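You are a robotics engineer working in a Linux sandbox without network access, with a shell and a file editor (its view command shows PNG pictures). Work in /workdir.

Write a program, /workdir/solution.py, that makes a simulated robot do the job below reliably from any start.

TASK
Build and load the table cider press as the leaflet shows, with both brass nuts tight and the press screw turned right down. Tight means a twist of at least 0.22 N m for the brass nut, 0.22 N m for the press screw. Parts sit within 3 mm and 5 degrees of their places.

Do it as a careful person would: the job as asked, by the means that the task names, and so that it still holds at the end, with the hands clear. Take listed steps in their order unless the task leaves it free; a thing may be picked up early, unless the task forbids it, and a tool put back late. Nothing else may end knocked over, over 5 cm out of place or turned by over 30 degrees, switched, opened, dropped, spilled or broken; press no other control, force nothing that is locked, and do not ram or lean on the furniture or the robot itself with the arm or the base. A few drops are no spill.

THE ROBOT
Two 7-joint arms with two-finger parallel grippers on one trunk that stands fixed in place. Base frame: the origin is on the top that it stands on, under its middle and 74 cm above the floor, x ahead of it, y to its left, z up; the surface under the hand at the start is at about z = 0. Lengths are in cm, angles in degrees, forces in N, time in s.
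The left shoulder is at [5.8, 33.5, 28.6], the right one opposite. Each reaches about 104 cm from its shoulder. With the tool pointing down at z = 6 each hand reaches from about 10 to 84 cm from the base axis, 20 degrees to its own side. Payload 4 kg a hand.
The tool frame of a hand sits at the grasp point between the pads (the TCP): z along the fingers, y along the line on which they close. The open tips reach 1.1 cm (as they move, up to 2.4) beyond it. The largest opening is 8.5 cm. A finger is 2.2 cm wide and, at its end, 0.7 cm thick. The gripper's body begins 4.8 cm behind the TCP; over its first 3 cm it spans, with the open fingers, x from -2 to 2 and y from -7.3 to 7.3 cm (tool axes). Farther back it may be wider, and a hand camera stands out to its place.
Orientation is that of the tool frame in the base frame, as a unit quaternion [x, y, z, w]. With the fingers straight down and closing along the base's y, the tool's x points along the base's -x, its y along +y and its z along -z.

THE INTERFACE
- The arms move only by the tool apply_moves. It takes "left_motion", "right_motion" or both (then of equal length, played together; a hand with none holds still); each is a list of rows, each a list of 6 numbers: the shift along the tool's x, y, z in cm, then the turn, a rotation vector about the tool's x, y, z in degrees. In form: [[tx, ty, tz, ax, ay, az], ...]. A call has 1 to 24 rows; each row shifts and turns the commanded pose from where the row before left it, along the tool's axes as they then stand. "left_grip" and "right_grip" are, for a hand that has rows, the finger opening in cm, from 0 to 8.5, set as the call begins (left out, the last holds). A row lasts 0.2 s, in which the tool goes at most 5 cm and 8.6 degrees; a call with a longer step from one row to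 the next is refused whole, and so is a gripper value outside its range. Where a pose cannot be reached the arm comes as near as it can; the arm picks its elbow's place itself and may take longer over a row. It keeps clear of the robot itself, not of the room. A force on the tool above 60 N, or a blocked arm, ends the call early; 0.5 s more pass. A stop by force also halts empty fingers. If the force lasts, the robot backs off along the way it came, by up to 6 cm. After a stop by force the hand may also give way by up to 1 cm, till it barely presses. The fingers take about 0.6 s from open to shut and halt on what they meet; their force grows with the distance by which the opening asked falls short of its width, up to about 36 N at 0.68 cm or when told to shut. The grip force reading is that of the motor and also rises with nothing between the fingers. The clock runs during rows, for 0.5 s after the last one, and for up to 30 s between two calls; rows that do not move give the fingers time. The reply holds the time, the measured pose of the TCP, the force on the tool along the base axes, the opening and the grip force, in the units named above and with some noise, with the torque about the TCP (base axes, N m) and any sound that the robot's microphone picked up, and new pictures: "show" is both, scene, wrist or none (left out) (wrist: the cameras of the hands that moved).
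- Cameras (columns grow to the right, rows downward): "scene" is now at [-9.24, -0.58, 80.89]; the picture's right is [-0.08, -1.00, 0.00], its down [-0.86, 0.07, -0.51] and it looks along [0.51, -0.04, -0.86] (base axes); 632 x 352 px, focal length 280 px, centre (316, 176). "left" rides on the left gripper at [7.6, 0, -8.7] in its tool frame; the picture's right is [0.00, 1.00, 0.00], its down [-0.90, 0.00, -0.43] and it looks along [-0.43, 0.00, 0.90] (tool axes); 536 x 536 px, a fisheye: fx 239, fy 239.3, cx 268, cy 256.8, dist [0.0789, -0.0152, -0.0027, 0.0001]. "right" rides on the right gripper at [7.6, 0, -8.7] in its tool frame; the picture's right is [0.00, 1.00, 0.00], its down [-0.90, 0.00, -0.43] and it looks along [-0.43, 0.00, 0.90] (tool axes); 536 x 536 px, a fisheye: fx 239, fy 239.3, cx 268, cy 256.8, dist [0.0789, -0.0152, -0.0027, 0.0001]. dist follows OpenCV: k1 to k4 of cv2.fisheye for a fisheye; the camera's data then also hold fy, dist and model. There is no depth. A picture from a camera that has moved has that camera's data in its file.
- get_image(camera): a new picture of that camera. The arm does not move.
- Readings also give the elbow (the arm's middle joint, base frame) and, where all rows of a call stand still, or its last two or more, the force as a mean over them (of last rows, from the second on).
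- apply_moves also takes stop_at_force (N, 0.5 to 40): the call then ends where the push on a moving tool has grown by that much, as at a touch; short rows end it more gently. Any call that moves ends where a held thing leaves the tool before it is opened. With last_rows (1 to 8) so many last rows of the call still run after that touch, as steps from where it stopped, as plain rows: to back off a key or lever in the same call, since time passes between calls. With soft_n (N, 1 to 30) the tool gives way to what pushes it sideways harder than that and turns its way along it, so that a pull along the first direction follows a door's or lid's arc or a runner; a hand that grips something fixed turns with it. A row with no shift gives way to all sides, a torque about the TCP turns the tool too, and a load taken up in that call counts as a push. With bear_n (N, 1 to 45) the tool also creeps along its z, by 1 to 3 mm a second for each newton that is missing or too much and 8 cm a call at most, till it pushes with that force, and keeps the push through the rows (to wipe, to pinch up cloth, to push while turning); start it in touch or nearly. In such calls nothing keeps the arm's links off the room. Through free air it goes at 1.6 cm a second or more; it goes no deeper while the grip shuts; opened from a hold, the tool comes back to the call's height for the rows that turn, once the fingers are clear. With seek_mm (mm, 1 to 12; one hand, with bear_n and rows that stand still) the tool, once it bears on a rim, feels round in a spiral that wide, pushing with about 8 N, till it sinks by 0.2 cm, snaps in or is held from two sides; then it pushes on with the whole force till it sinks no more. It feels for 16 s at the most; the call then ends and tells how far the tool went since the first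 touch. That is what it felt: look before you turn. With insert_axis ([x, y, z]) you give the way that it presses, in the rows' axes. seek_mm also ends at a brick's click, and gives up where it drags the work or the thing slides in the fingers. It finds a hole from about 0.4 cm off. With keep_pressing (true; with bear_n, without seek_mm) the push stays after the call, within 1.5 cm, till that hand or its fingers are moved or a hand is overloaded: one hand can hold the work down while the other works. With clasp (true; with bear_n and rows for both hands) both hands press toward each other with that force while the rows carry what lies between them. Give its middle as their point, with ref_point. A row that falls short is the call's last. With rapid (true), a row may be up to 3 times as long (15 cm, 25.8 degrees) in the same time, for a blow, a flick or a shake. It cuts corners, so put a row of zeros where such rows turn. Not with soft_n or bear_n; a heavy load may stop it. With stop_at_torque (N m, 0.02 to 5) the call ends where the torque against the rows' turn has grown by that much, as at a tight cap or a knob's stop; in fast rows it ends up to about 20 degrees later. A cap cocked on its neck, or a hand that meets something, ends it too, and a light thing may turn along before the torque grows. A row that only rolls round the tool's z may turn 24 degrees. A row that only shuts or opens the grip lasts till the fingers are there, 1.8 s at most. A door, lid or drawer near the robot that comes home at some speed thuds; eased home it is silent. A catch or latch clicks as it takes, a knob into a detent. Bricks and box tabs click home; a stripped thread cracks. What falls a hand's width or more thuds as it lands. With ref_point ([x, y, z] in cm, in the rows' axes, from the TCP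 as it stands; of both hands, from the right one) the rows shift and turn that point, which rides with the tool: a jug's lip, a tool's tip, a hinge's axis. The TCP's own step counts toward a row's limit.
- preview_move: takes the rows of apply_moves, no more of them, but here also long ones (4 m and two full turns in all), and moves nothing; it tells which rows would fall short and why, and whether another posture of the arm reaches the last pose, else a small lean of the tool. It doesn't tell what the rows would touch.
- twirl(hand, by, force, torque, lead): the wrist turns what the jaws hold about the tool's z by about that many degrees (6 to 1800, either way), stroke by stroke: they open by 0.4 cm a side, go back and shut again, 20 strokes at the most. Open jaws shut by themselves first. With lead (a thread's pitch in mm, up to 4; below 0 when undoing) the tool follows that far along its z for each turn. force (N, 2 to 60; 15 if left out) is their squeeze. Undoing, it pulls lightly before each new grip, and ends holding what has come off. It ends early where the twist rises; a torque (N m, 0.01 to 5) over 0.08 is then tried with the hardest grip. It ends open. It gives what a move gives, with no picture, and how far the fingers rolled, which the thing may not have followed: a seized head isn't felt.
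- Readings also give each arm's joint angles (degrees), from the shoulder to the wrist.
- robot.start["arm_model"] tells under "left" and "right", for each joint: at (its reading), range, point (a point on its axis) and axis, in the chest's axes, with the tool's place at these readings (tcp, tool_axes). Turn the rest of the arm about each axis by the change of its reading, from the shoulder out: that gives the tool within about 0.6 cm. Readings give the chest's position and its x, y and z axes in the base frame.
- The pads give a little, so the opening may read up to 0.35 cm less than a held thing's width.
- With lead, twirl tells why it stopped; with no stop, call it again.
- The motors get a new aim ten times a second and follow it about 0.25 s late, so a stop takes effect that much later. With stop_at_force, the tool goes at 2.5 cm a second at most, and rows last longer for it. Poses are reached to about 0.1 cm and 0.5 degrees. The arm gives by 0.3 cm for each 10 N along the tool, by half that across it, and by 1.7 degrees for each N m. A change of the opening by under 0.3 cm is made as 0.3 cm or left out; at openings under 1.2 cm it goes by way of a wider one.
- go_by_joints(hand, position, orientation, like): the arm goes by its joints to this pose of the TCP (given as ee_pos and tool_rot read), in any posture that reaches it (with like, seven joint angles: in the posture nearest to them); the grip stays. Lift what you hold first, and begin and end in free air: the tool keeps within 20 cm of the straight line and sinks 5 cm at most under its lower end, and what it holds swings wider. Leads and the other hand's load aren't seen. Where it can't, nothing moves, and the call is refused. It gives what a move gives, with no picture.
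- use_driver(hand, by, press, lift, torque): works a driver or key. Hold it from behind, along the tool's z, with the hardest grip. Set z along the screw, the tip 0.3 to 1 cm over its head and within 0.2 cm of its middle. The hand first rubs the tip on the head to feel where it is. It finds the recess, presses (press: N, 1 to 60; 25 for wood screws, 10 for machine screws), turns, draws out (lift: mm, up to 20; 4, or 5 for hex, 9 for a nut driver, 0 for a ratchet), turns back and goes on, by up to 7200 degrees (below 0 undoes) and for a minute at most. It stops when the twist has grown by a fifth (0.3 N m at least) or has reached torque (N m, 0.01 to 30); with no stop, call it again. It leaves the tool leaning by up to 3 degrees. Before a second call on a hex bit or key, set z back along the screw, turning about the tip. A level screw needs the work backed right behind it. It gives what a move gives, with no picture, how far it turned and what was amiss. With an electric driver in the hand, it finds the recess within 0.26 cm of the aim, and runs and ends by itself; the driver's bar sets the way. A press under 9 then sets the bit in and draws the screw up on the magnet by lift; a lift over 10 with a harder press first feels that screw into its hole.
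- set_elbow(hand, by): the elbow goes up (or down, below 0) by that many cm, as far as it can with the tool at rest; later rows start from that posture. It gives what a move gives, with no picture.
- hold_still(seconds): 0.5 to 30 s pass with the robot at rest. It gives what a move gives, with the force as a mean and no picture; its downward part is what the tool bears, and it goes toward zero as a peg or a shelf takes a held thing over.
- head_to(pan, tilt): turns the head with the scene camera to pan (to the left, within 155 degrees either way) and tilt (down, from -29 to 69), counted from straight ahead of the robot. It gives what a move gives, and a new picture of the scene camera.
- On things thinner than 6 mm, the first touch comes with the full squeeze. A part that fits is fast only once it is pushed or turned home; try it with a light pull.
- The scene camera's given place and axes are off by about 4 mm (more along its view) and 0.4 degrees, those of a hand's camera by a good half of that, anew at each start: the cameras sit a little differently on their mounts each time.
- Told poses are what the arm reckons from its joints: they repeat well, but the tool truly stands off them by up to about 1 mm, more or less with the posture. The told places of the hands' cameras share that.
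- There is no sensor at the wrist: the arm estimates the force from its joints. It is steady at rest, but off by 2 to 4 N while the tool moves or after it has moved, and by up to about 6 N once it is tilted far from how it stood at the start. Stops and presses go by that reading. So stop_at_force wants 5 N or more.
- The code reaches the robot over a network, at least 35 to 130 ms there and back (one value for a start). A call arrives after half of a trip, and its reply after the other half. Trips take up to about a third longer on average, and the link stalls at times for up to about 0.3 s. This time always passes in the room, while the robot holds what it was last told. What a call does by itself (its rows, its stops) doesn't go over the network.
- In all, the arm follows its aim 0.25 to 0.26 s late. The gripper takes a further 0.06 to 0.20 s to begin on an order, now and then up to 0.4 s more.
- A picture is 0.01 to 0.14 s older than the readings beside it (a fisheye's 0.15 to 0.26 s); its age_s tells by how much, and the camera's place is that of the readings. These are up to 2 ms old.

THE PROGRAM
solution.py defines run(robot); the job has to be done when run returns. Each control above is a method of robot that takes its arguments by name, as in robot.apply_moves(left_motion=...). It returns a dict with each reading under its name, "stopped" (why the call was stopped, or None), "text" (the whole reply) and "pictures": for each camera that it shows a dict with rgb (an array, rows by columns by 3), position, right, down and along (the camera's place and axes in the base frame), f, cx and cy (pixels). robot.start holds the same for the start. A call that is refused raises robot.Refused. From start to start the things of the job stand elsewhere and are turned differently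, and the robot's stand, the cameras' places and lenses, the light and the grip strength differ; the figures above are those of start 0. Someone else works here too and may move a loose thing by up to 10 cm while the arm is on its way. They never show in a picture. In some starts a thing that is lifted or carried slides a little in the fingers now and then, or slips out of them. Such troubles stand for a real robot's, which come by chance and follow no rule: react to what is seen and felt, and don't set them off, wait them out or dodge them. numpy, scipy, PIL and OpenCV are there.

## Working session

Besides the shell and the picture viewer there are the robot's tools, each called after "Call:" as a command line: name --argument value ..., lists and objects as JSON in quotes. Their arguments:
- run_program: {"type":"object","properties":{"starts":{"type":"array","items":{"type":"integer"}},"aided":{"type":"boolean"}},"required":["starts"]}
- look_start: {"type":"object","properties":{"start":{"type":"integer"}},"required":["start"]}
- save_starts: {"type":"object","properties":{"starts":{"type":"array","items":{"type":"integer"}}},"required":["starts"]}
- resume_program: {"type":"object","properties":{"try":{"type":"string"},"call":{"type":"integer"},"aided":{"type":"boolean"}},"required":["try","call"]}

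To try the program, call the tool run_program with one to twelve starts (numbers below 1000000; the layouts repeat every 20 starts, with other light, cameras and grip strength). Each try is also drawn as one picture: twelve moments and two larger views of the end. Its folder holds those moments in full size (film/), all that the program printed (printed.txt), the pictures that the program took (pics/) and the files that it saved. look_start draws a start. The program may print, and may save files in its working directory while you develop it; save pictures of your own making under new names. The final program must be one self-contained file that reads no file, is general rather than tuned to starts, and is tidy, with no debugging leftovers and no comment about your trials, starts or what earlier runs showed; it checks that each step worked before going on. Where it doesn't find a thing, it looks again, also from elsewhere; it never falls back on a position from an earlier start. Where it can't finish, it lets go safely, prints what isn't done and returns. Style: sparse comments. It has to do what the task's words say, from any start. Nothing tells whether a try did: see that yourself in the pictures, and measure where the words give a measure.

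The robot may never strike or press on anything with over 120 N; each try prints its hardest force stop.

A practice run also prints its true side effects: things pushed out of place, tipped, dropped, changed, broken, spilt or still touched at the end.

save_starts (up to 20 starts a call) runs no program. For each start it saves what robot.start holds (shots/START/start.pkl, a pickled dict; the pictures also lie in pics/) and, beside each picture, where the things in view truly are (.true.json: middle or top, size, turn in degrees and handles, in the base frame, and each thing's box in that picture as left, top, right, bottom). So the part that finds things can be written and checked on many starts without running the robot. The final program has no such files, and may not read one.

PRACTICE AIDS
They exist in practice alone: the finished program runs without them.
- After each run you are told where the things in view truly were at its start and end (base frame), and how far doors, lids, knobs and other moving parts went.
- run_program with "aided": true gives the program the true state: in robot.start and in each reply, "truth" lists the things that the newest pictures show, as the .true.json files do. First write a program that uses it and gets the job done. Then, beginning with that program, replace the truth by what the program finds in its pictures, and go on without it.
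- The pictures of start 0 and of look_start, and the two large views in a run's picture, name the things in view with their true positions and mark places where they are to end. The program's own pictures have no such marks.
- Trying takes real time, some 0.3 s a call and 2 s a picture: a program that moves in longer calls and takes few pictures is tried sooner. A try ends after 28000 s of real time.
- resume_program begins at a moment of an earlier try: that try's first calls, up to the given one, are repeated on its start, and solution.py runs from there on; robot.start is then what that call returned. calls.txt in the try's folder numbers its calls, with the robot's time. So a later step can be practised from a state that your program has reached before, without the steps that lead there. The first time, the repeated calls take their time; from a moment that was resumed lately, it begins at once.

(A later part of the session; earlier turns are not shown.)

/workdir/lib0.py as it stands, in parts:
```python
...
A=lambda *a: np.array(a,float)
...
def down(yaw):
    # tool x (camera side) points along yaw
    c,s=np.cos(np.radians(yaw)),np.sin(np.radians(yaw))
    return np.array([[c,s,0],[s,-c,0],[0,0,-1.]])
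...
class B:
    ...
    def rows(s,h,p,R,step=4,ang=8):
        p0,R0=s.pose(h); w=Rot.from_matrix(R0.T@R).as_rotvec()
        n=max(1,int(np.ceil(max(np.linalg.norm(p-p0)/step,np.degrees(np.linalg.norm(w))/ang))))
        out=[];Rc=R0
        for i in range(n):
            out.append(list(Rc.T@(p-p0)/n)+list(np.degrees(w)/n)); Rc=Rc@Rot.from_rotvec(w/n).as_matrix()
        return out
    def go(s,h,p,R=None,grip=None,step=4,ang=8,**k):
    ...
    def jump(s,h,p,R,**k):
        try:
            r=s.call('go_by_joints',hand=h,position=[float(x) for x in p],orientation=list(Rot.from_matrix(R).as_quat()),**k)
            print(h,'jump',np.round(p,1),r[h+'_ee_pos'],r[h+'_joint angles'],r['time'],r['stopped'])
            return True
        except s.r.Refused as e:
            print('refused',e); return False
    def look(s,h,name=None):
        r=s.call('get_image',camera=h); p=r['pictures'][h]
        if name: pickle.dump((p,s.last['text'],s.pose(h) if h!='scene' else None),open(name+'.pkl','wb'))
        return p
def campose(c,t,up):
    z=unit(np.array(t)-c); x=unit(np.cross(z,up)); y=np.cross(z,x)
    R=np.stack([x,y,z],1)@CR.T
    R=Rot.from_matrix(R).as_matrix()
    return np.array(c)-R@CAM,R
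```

```bash
cd /workdir; ls -R runs/003_start0 | head -70; head -40 runs/003_start0/printed.txt; cat runs/003_start0/calls.txt | head; cat > util.py <<'E'
import numpy as np, cv2, pickle
def load(f): return pickle.load(open(f,'rb'))
def proj(p,P):
    d=np.asarray(P,float)-p['position']; x=d@p['right']; y=d@p['down']; z=d@p['along']
    if 'dist' not in p: return np.stack([x/z*p['f']+p['cx'],y/z*p['f']+p['cy']],-1)
    r=np.hypot(x,y)+1e-12; t=np.arctan2(r,z); k=p['dist']; t2=t*t
    td=t*(1+t2*(k[0]+t2*(k[1]+t2*(k[2]+t2*k[3]))))
    return np.stack([x/r*td*p['f']+p['cx'],y/r*td*p['fy']+p['cy']],-1)
def flat(p,fov=90,n=1200):
    g=(np.arange(n)-n/2)/(n/2)*np.tan(np.radians(fov/2)); X,Y=np.meshgrid(g,g)
    P=p['position']+p['along']+X[...,None]*p['right']+Y[...,None]*p['down']
    uv=proj(p,P).astype('f4'); return cv2.remap(p['rgb'],uv[...,0],uv[...,1],cv2.INTER_CUBIC)
def save(n,im): cv2.imwrite('/workdir/v/'+n+'.png',np.ascontiguousarray(im[...,::-1]))
E
python3 - <<'E'
from util import *
for i in range(3):
    p=load(f'runs/003_start0/leaf{i}.pkl')[0]; save(f'leaf{i}',flat(p,80,1400))
E
```

```text
runs/003_start0:
a0.pkl
a1.pkl
a2.pkl
a3.pkl
a4.pkl
b0.pkl
b1.pkl
b2.pkl
b3.pkl
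calls.txt
film
film.png
leaf0.pkl
leaf1.pkl
leaf2.pkl
pics
printed.txt
s.pkl
solution.py

runs/003_start0/film:
00_0s.png
01_5s.png
02_5s.png
03_14s.png
04_20s.png
05_20s.png
06_27s.png
07_27s.png
08_32s.png
09_36s.png
10_36s.png
11_36s.png

runs/003_start0/pics:
000_left.json
000_left.png
000_right.json
000_right.png
000_scene.json
000_scene.png
001_right.json
001_right.png
005_right.json
005_right.png
007_right.json
007_right.png
009_right.json
009_right.png
013_right.json
013_right.png
015_right.json
015_right.png
018_right.json
018_right.png
020_right.json
020_right.png
022_right.json
022_right.png
026_left.json
026_left.png
028_left.json
028_left.png
031_left.json
031_left.png
033_left.json
033_left.png
034_scene.json
034_scene.png
dict_keys(['stopped', 'text', 'taken', 'truth', 'pictures'])
taken
right go [ 45. -25.  36.] err [-0.05 -0.01  0.03] 0.3 [-17.3, 15.0, -38.2, 82.6, 9.1, 85.4, 159.4] [0.7, 1.5, -0.3] 8.51 1.2
time: 1.2
left_ee_pos: [41.82, 19.2, 30.02]
left_tool_rot: [-0.001, 1.0, -0.001, 0.001]
left_ft_force: [-0.1, -0.1, 0.0]
left_ft_torque: [0.01, -0.01, 0.0]
left_opening: 8.51
left_finger_force: 0.1
left_joint angles: [-21.7, 19.6, -57.7, 93.8, 17.0, 75.9, 141.2]
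left_elbow: [18.28, 38.82, 68.4]
right_ee_pos: [44.95, -25.01, 36.03]
right_tool_rot: [0.0, 1.0, 0.002, 0.0]
right_ft_force: [0.7, 1.5, -0.3]
right_ft_torque: [-0.26, 0.12, -0.18]
right_opening: 8.51
right_finger_force: 0.1
right_joint angles: [-17.3, 15.0, -38.2, 82.6, 9.1, 85.4, 159.4]
right_elbow: [15.79, -36.82, 69.3]
right joints allow a turn about the tool's z of: [350.0, -60.0]
chest position: [0.0, 0.0, 28.59]
chest axes: [[1.0, 0.0, 0.0], [0.0, 1.0, 0.0], [0.0, 0.0, 1.0]]
head pan, tilt: [-4.9, 59.4]
right go [ 48.14 -48.57  27.43] err [ 0.   -0.05  0.09] 0.1 [-15.5, 27.2, -4.2, 78.6, 12.9, 83.8, 54.3] [1.3, -0.3, 1.4] 8.51 5.2
right go [ 39.3  -43.97  22.72] err [-0.    0.03 -0.02] 0.4 [-17.6, 17.1, -6.2, 102.9, 8.5, 68.9, 53.5] [2.5, -1.3, -0.5] 8.51 6.6
right go [ 51.3  -57.97  22.72] err [-0.01 -0.01 -0.07] 0.2 [-25.8, 37.1, -2.7, 69.8, 9.4, 80.6, 66.6] [-2.0, -2.5, -0.5] 8.51 9.2
right go [ 45. -25.  36.] err [ 0.06 -0.16  0.2 ] 0.3 [-19.4, 15.5, -41.0, 82.3, 9.9, 85.8, 158.8] [1.2, -2.3, 1.4] 8.51 13.9
right go [ 50. -10.  30.] err [ 0.01  0.03 -0.11] 0.3 [5.2, 31.5, -39.4, 72.5, 19.4, 82.7, 137.1] [0.6, -3.3, 1.2] 8.51 15.7
right go [ 60. -27.  16.] err [0.01 0.01 0.18] 0.3 [-12.6, 44.0, -35.4, 77.1, 25.8, 67.2, 154.7] [-1.8, -2.1, -1.1] 8.51 18.4
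right go [ 70. -42.  16.] err [-0.02  0.1   0.02] 0.3 [-19.3, 57.4, -33.6, 47.7, 28.3, 81.0, 175.0] [-1.3, 2.1, -0.4] 8.51 20.0
right go [ 82. -27.  16.] err [-5.05 -6.34  0.05] 0.3 [-3.1, 73.8, -52.8, 9.1, 51.2, 100.3, 175.9] [1.1, -1.9, 0.3] 8.51 22.1
right go [ 70. -13.  20.] err [ 0.18 -0.05 -0.08] 0.3 [6.3, 64.6, -55.1, 30.8, 48.3, 95.9, 148.8] [2.4, 0.2, 0.6] 8.51 24.6
right go [ 45. -35.  36.] err [-0.27  0.11 -0.02] 0.4 [-53.6, 28.4, -81.7, 84.0, 28.3, 91.1, 153.5] [1.0, 0.2, 0.5] 8.51 27.2
left go [44. 18. 22.] err [ 0.01 -0.04 -0.05] 0.2 [-14.9, 28.0, -52.9, 99.4, 24.3, 65.0, 134.5] [-0.5, 0.5, 1.5] 8.51 28.4
left go [28. 30. 20.] err [0.02 0.1  0.01] 0.3 [-75.9, 22.5, -101.7, 130.4, 26.3, 57.1, 138.2] [-1.4, -0.1, -0.2] 8.51 31.0
left go [22. 17. 22.] err [-0.1   0.04 -0.1 ] 0.8 [-65.2, 7.3, -113.7, 127.3, 8.8, 56.3, 126.8] [-0.7, -0.3, 1.4] 8.51 32.5
left go [56.  6. 28.] err [ 0.02  0.12 -0.11] 0.6 [-134.7, -43.1, -133.7, 56.8, -29.7, 90.8, 171.9] [-1.7, 0.7, 0.9] 8.51 35.5
1 0.1 s get_image
2 1.2 s apply_moves
3 5.2 s apply_moves
4 5.3 s get_image
5 6.6 s apply_moves
6 6.7 s get_image
7 9.2 s apply_moves
8 9.2 s get_image
9 13.9 s apply_moves
10 15.7 s apply_moves
```

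View /workdir/v/leaf0.png

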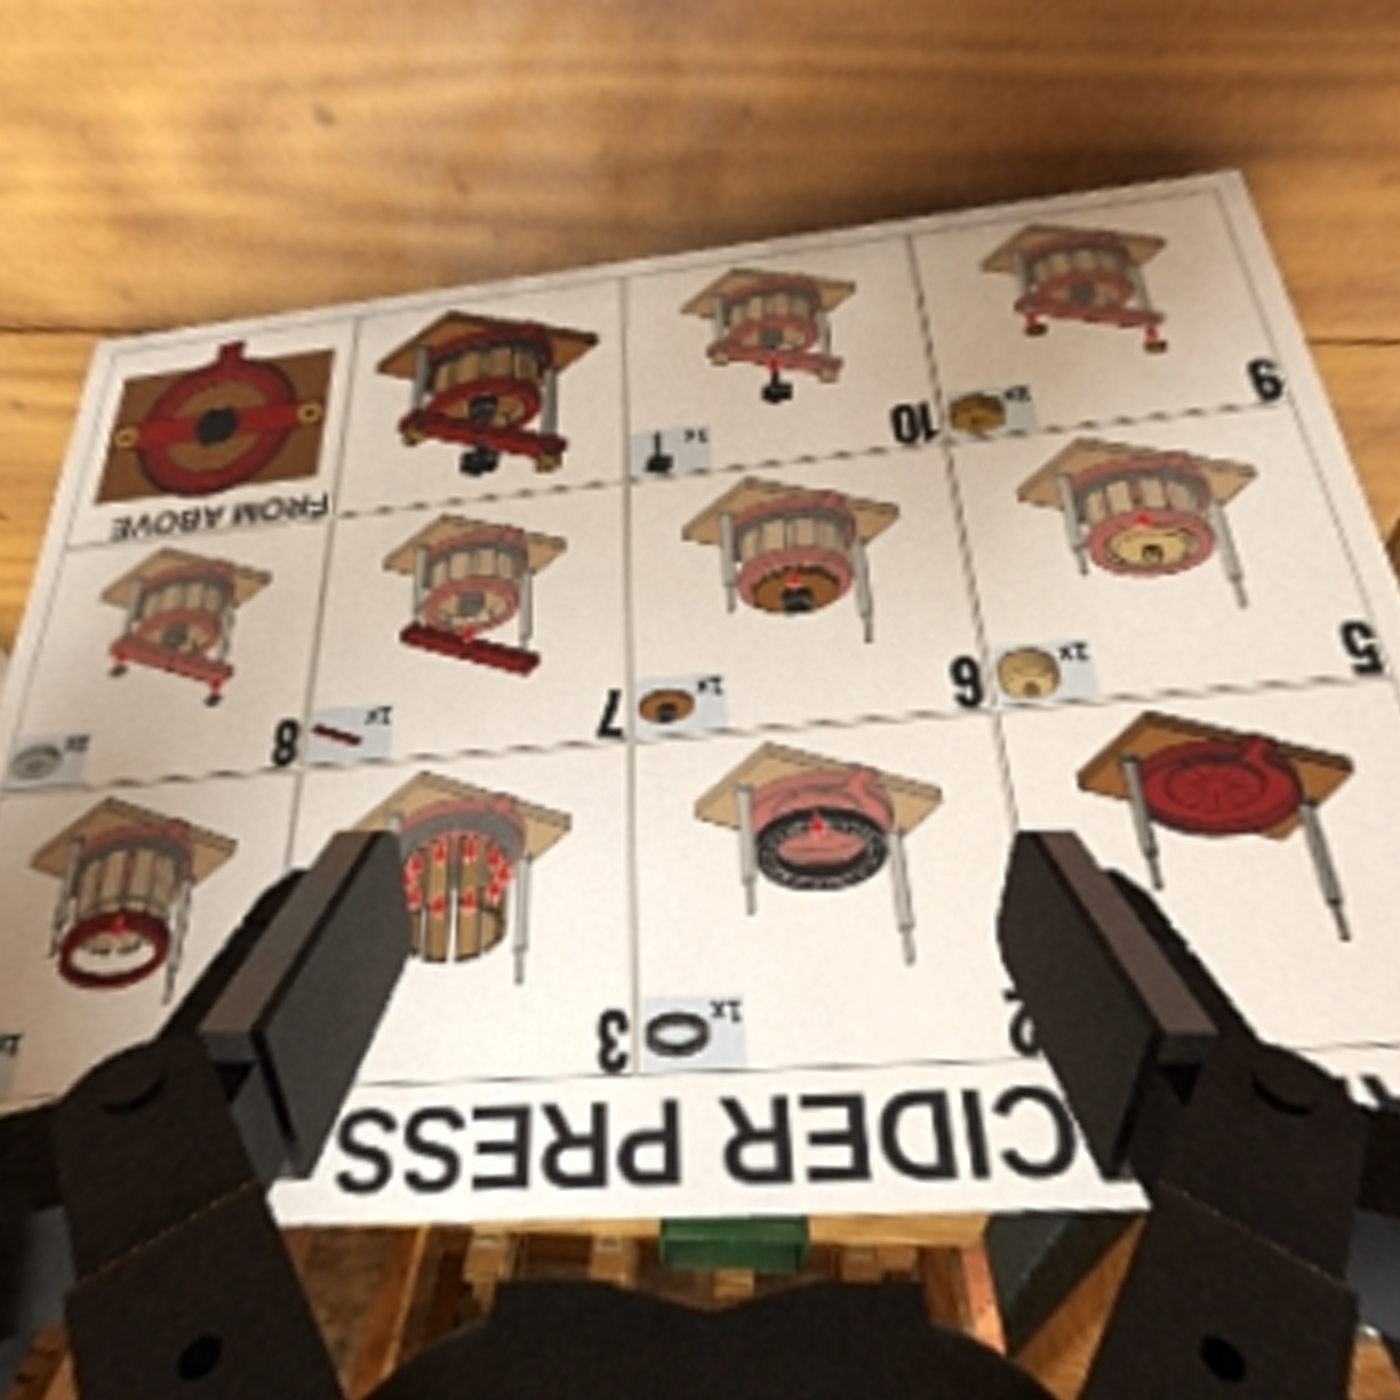

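```bash
cd /workdir; python3 - <<'E'
from util import *
for k,names in enumerate([['a0','a1','a2','a3'],['b0','b1','b2','b3']]):
    ims=[cv2.resize(load(f'runs/003_start0/{n}.pkl')[0]['rgb'][:420],None,fx=1.8,fy=1.8,interpolation=cv2.INTER_CUBIC) for n in names]
    save(f'm{k}',np.vstack([np.hstack(ims[:2]),np.hstack(ims[2:])]))
E
```

```text
(no output)
```

View /workdir/v/m0.png

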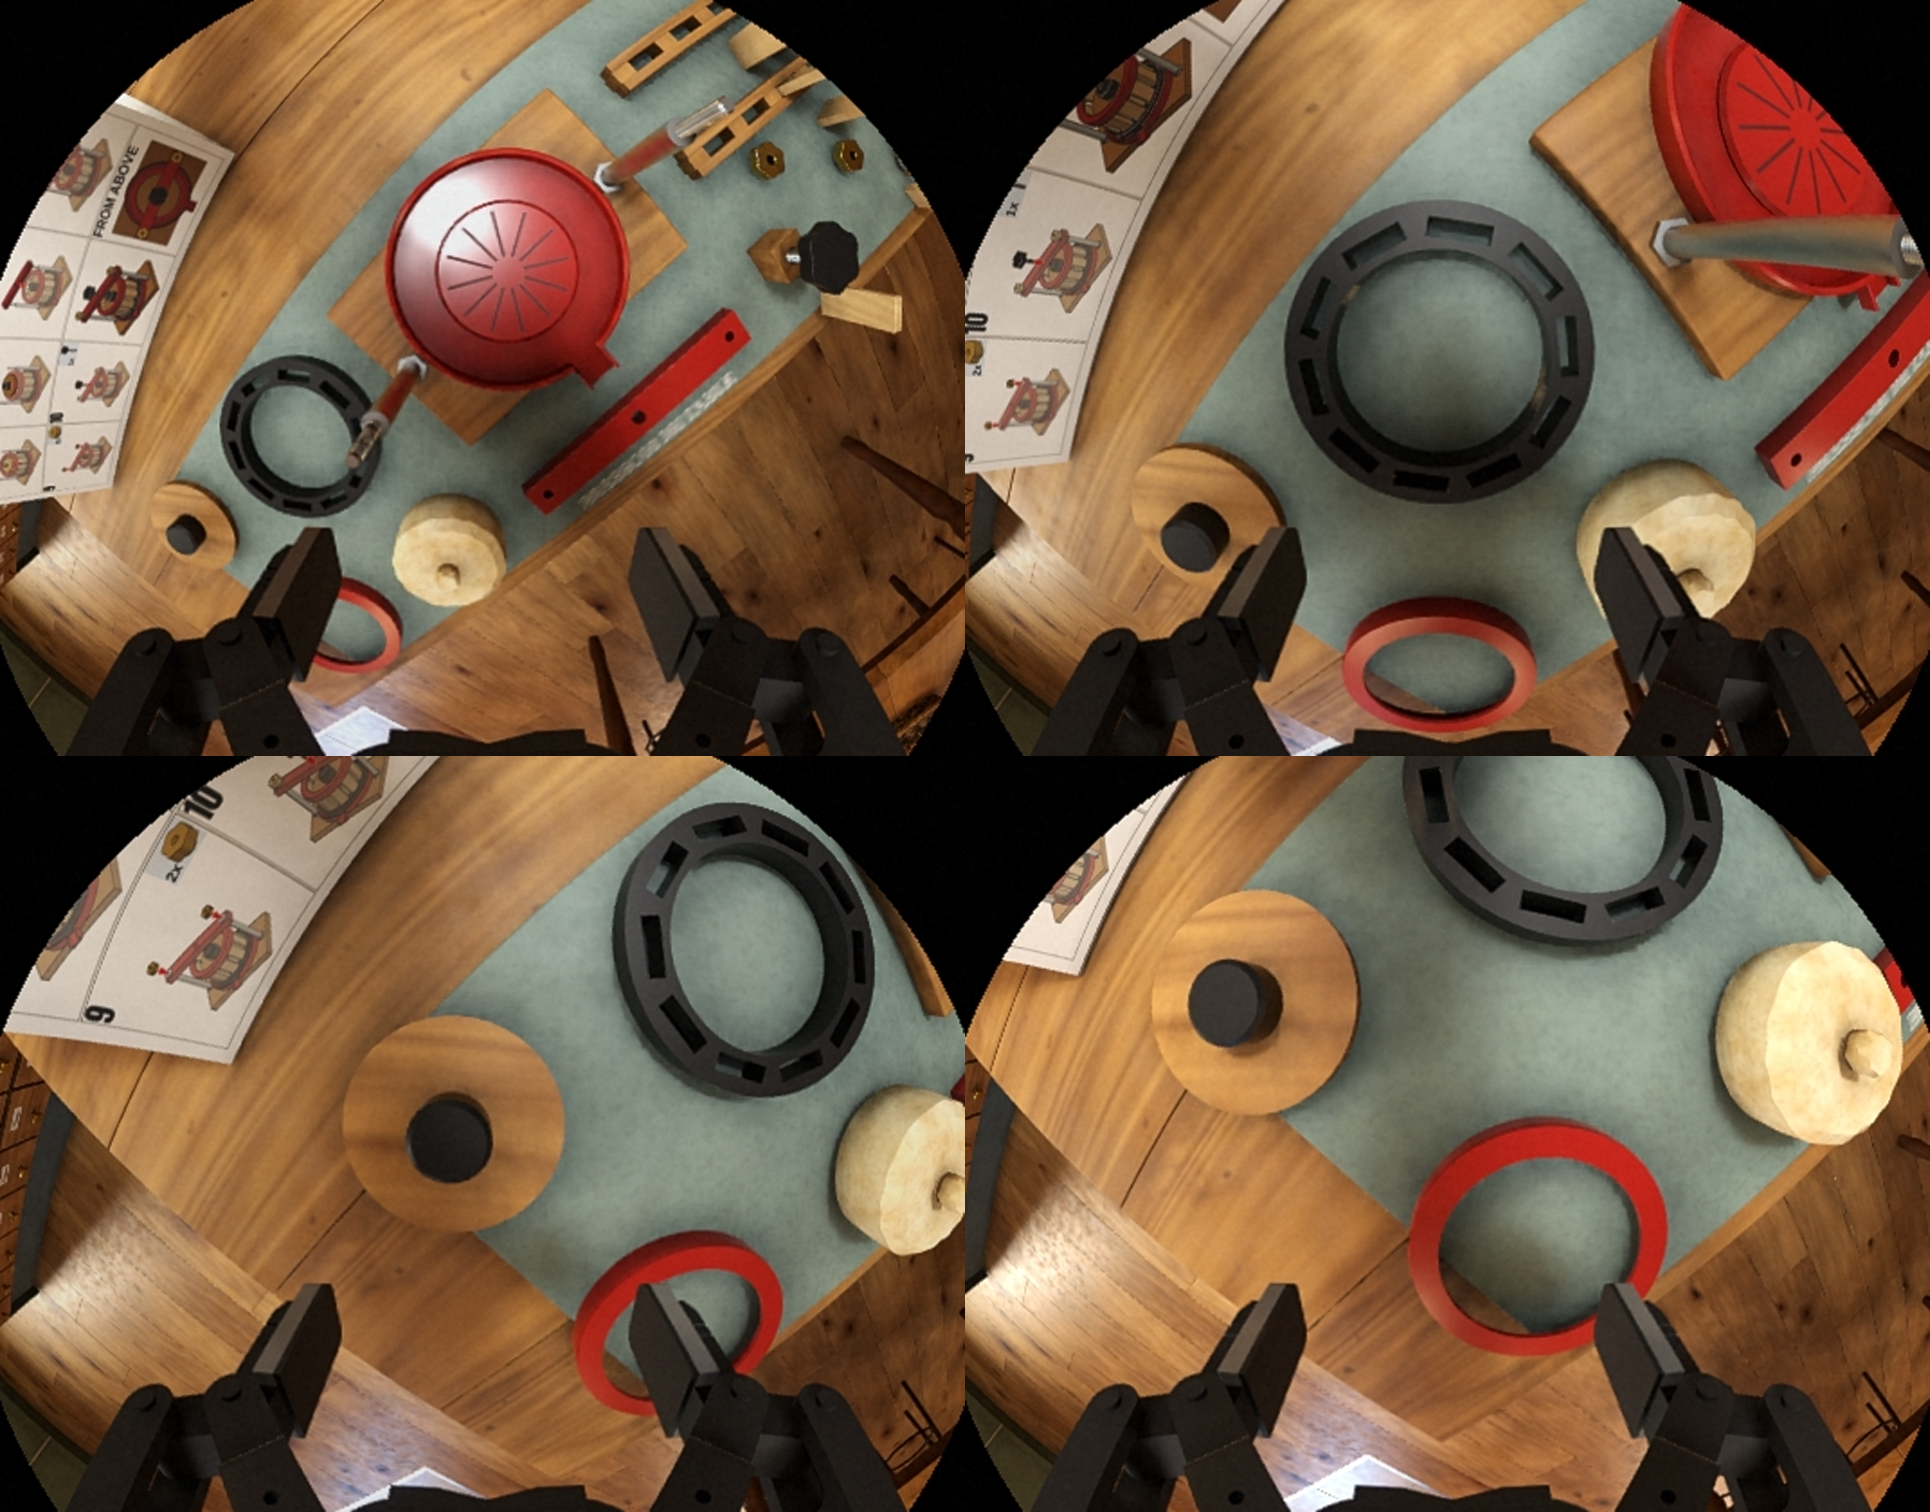

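View /workdir/v/m1.png

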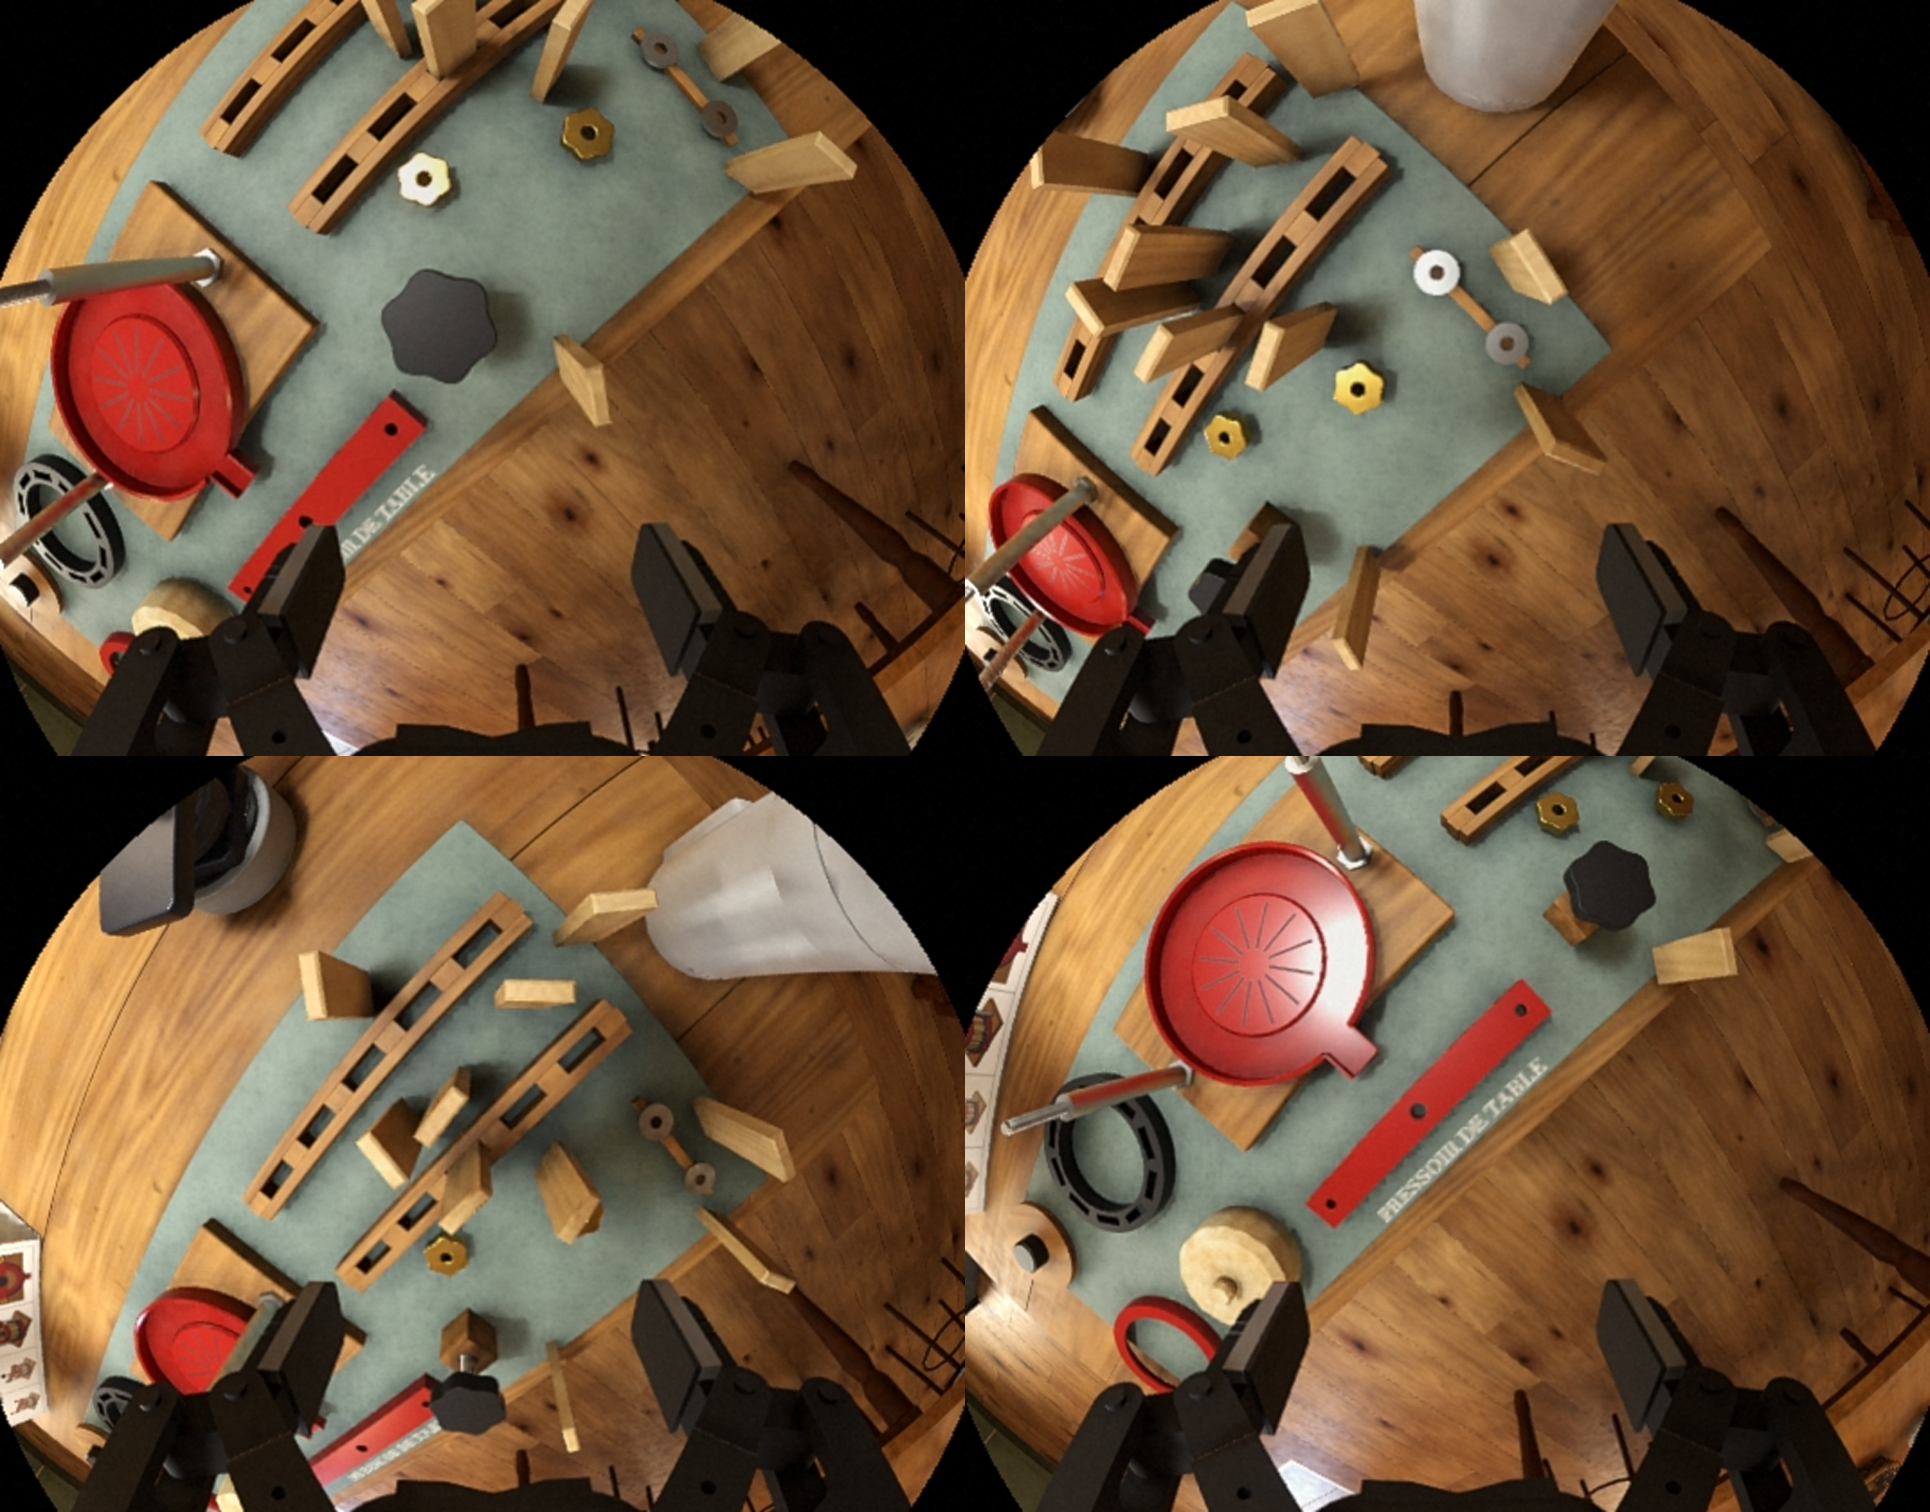

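View /workdir/runs/003_start0/film.png

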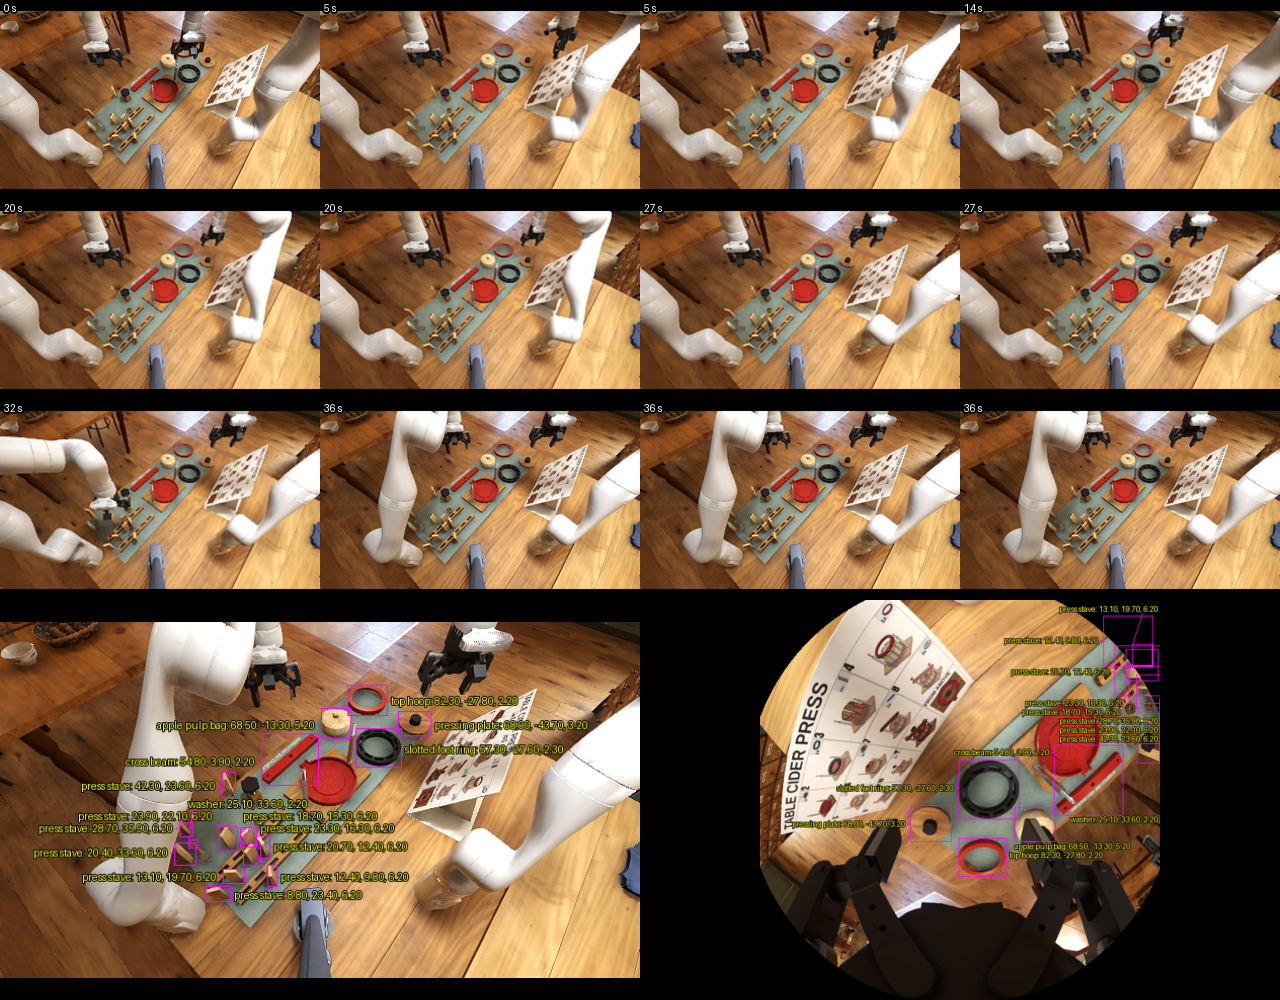

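```bash
cd /workdir; cat >> util.py <<'E'
def rays(p,uv):
    uv=np.asarray(uv,float)
    if 'dist' not in p:
        d=p['along']+((uv[...,0]-p['cx'])/p['f'])[...,None]*p['right']+((uv[...,1]-p['cy'])/p['f'])[...,None]*p['down']
        return d/np.linalg.norm(d,axis=-1,keepdims=True)
    x=(uv[...,0]-p['cx'])/p['f']; y=(uv[...,1]-p['cy'])/p['fy']; td=np.hypot(x,y)+1e-12; t=td.copy(); k=p['dist']
    for _ in range(12):
        t2=t*t; t=td/(1+t2*(k[0]+t2*(k[1]+t2*(k[2]+t2*k[3]))))
    s=np.sin(t)/td
    return (x*s)[...,None]*p['right']+(y*s)[...,None]*p['down']+np.cos(t)[...,None]*p['along']
def hit(p,uv,z):
    d=rays(p,uv); return p['position']+d*((z-p['position'][2])/d[...,2])[...,None]
def tri(obs):
    M=np.zeros((3,3));b=np.zeros(3)
    for p,uv in obs:
        d=rays(p,uv); Q=np.eye(3)-np.outer(d,d); M+=Q; b+=Q@p['position']
    X=np.linalg.solve(M,b); return X.round(2),[np.round(proj(p,X)-uv,1) for p,uv in obs]
def plane(p,o,ex,ey,w,h,s):
    X,Y=np.meshgrid((np.arange(int(w*s))+.5)/s-w/2,h/2-(np.arange(int(h*s))+.5)/s)
    P=np.asarray(o,float)+X[...,None]*np.asarray(ex,float)+Y[...,None]*np.asarray(ey,float)
    uv=proj(p,P).astype('f4'); return cv2.remap(p['rgb'],uv[...,0],uv[...,1],cv2.INTER_CUBIC)
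def top(p,c,z,w,s,yaw=0,h=None):
    a=np.radians(yaw); return plane(p,[c[0],c[1],z],[np.cos(a),np.sin(a),0],[-np.sin(a),np.cos(a),0],w,h or w,s)
def grid(ims,n):
    ims=list(ims)
    while len(ims)%n: ims.append(np.zeros_like(ims[0]))
    return np.vstack([np.hstack(ims[i:i+n]) for i in range(0,len(ims),n)])
E
python3 - <<'E'
from util import *
L=lambda n: load(f'runs/003_start0/{n}.pkl')[0]
a0,b3,b0,b2,b1,s=L('a0'),L('b3'),L('b0'),L('b2'),L('b1'),L('s')
f=lambda x,y,i,j: ((x-965*i)/1.8,(y-756*j)/1.8)
print('centre',tri([(a0,f(507,270,0,0)),(b3,f(1254,963,1,1)),(b0,f(138,385,0,0))]))
print('post top R',tri([(a0,f(353,462,0,0)),(b3,f(1005,1128,1,1))]))
print('post shoulder R',tri([(a0,f(376,420,0,0)),(b3,f(1063,1105,1,1))]))
print('post foot R',tri([(a0,f(413,368,0,0)),(b3,f(1185,1076,1,1))]))
print('post foot L',tri([(a0,f(608,177,0,0)),(b3,f(1354,853,1,1))]))
print('board c',tri([(a0,f(686,245,0,0)),(b3,f(1453,912,1,1)),(b0,f(317,325,0,0))]))
print('knob',tri([(a0,f(829,257,0,0)),(b3,f(1609,882,1,1)),(b0,f(438,326,0,0))]))
print('nut',tri([(a0,f(770,160,0,0)),(b3,f(1558,810,1,1)),(b0,f(424,179,0,0))]))
print('mast corners',tri([(s,(298,264)),(b2,f(105,935,0,1))]),tri([(s,(318,264)),(b2,f(186,915,0,1))]))
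print(hit(b2,f(240,912,0,1),0),hit(b2,f(297,835,0,1),0))
E
```

```text
centre (array([42.74, -8.14,  4.  ]), [array([-0.8,  1.6]), array([ 0.8, -1.8]), array([-0.2,  0.1])])
post top R (array([ 50.68, -15.89,  21.32]), [array([-0.4,  1.4]), array([ 0.4, -1.3])])
post shoulder R (array([ 50.43, -15.84,  16.83]), [array([-0.7,  2.6]), array([ 0.7, -2.5])])
post foot R (array([ 50.82, -15.92,   2.89]), [array([-0.6,  2. ]), array([ 0.5, -2.1])])
post foot L (array([35.17, -0.47,  3.89]), [array([-0.7,  1.5]), array([ 0.5, -1.7])])
board c (array([39.74,  6.81,  2.59]), [array([-1.3,  1.1]), array([ 2.5, -1. ]), array([-1.5, -0.2])])
knob (array([39.17, 15.78, 10.04]), [array([-0.8,  0.3]), array([ 1.7, -0.4]), array([-1.1, -0.1])])
nut (array([31.04, 14.41,  3.05]), [array([-1.1,  0.8]), array([ 1.6, -1.4]), array([-0.7,  0.3])])
mast corners (array([ 7.66,  1.75, 14.07]), [array([ 2.1, -4.7]), array([  6.5, -13.7])]) (array([ 7.05, -1.64,  5.4 ]), [array([-3.2,  4.9]), array([-7.8, 11.1])])
[ 5.06090837e+00  4.12814096e-01 -3.55271368e-15] [0.1049684  4.86424318 0.        ]
```

```bash
cd /workdir; cat > x2.py <<'E'
import time
def run(robot):
    b=B(robot); C=A(42.8,-8.1,0)
    def T(m): print('   T',m,round(time.time()-t0,1))
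    t0=time.time()
    b.go('left',[40,35,35])
    for i,y in enumerate([180,235,290,345,40,95]):
        b.go('right',C+A(0,0,28),down(y)); T('go'); b.look('right',f'r{i}'); T('look')
    for i,(d,y) in enumerate([((8,8),45),((-8,-8),340),((-8,8),290),((10,-10),220)]):
        b.go('right',C+A(*d,27),down(y)); b.look('right',f'r{i+6}')
    b.go('right',C+A(2,2,14),down(225)); b.look('right','r10')
    b.go('right',C+A(0,0,9),down(225)); b.look('right','r11')
    b.go('right',C+A(0,0,28),down(225))
    b.go('right',A(57,-27,28),down(225))
    b.go('right',A(60,-25,8),down(225)); b.look('right','r12')
    b.go('right',A(60,-30,8),down(270)); b.look('right','r13')
    b.go('right',A(60,-30,28),down(225))
    p,R=campose(A(25,-22,24),A(2,0,10),A(0,0,-1))
    T('a');ok=b.jump('right',p,R);T('jump')
    b.look('right','mast0')
    p,R=campose(A(8,-18,20),A(4,0,8),A(0,0,-1))
    print(robot.preview_move(right_motion=b.rows('right',p,R,50,90))); T('prev')
    ok=b.jump('right',p,R)
    b.look('right','mast1')
    b.jump('right',A(50,-35,36),down(200))
    for i,y in enumerate([180,235,290,345,40,95]):
        b.go('left',C+A(0,0,28),down(y)); b.look('left',f'l{i}')
    b.jump('left',A(35,15,28),down(180))
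    for q in [(8.8,23.4),(4.6,14.6),(5.9,17.3),(13.9,37.8),(20.4,33.6),(12,2),(10.4,8.8)]:
        for y in (0,90,180,270):
            r=robot.preview_move(left_motion=b.rows('left',A(*q,10),down(y),100,200)); print(q,y,r['text'][:400])
    T('end')
E
cat lib0.py x2.py > solution.py
```

```text
(no output)
```

Call:
run_program --starts '[0]'

```text
start 0: the program ran to its end; ended at 73 s after 79 calls; force stops 0; side effects: none; picture: runs/004_start0/film.png
truly, at the start (base frame, cm): slotted foot ring middle [57.3, -27.6, 2.3], turned 135.0 degrees; press stave middle [20.4, 33.6, 6.2], turned -55.0 degrees; press stave middle [8.8, 23.4, 6.2], turned 12.0 degrees; press stave middle [23.3, 16.3, 6.2], turned -135.0 degrees; press stave middle [13.1, 19.7, 6.2], turned 0.0 degrees; press stave middle [18.7, 15.3, 6.2], turned -129.0 degrees; press stave middle [42.3, 23.6, 6.2], turned -75.0 degrees; press stave middle [28.7, 35.9, 6.2], turned 158.0 degrees; press stave middle [23.9, 22.1, 6.2], turned -118.0 degrees; press stave middle [20.7, 12.4, 6.2], turned 124.0 degrees; press stave middle [12.4, 9.8, 6.2], turned -86.0 degrees; top hoop middle [82.3, -27.8, 2.2], turned -129.0 degrees; apple pulp bag middle [68.5, -13.3, 5.2], turned 135.0 degrees; pressing plate middle [68.0, -43.7, 3.2], turned 86.0 degrees; cross beam middle [54.8, 3.9, 2.2], turned 135.0 degrees; washer middle [25.1, 33.6, 2.2], turned 135.0 degrees
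truly, at the end (base frame, cm): slotted foot ring middle [57.3, -27.6, 2.3], turned 135.0 degrees; press stave middle [20.4, 33.6, 6.2], turned -55.0 degrees; press stave middle [8.8, 23.4, 6.2], turned 12.0 degrees; press stave middle [23.3, 16.3, 6.2], turned -135.0 degrees; press stave middle [13.1, 19.7, 6.2], turned 0.0 degrees; press stave middle [18.7, 15.3, 6.2], turned -129.0 degrees; press stave middle [42.3, 23.6, 6.2], turned -75.0 degrees; press stave middle [28.7, 35.9, 6.2], turned 158.0 degrees; press stave middle [23.9, 22.1, 6.2], turned -118.0 degrees; press stave middle [20.7, 12.4, 6.2], turned 124.0 degrees; press stave middle [12.4, 9.8, 6.2], turned -86.0 degrees; top hoop middle [82.3, -27.8, 2.2], turned -129.0 degrees; apple pulp bag middle [68.5, -13.3, 5.2], turned 135.0 degrees; pressing plate middle [68.0, -43.7, 3.2], turned 86.0 degrees; cross beam middle [54.8, 3.9, 2.2], turned 135.0 degrees; washer middle [25.1, 33.6, 2.2], turned 135.0 degrees
ft hand would fall short: row 1 (row 1: joint 4 at its end (1 is at the shoulder); short by 6.8 cm and 17.0 degrees; no clear posture reaches the last pose from here; it does with the tool turned by [11.0, 11.0, 0.0] degrees about the base axes)
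(13.9, 37.8) 0 left hand would fall short: row 1 (row 1: joint 4 at its end (1 is at the shoulder); short by 11.5 cm and 57.0 degrees; no clear posture reaches the last pose from here; it does with the tool turned by [-30.0, 0.0, 0.0] degrees about the base axes)
(13.9, 37.8) 90 left hand would fall short: row 1 (row 1: joint 4 at its end (1 is at the shoulder); short by 11.7 cm and 30.0 degrees; no clear posture reaches the last pose from here)
(13.9, 37.8) 180 left hand would fall short: row 1 (row 1: the arm would meet the robot's body; short by 13.5 cm and 0.0 degrees; no clear posture reaches the last pose from here; it does with the tool turned by [-30.0, 0.0, 0.0] degrees about the base axes)
(13.9, 37.8) 270 left hand would fall short: row 1 (row 1: joint 4 at its end (1 is at the shoulder); short by 11.5 cm and 29.0 degrees; no clear posture reaches the last pose from here)
(20.4, 33.6) 0 left hand would fall short: row 1 (row 1: joint 4 at its end (1 is at the shoulder); short by 5.4 cm and 32.0 degrees; no clear posture reaches the last pose from here; it does with the tool turned by [-11.0, 11.0, 0.0] degrees about the base axes)
(20.4, 33.6) 90 left hand would fall short: row 1 (row 1: joint 4, 7 at its end (1 is at the shoulder); short by 5.5 cm and 16.0 degrees; no clear posture reaches the last pose from here; it does with the tool turned by [0.0, 15.0, 0.0] degrees about the base axes)
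(20.4, 33.6) 180 left hand would fall short: row 1 (row 1: joint 4 at its end (1 is at the shoulder); short by 5.6 cm and 0.0 degrees; no clear posture reaches the last pose from here; it does with the tool turned by [-11.0, 11.0, 0.0] degrees about the base axes)
(20.4, 33.6) 270 left hand would fall short: row 1 (row 1: joint 4 at its end (1 is at the shoulder); short by 5.5 cm and 16.0 degrees; no clear posture reaches the last pose from here; it does with the tool turned by [-11.0, 11.0, 0.0] degrees about the base axes)
(12, 2) 0 every row is in reach
(12, 2) 90 every row is in reach
(12, 2) 180 every row is in reach
(12, 2) 270 every row is in reach
(10.4, 8.8) 0 every row is in reach
(10.4, 8.8) 90 every row is in reach
(10.4, 8.8) 180 every row is in reach
(10.4, 8.8) 270 every row is in reach
   T end 111.6
```

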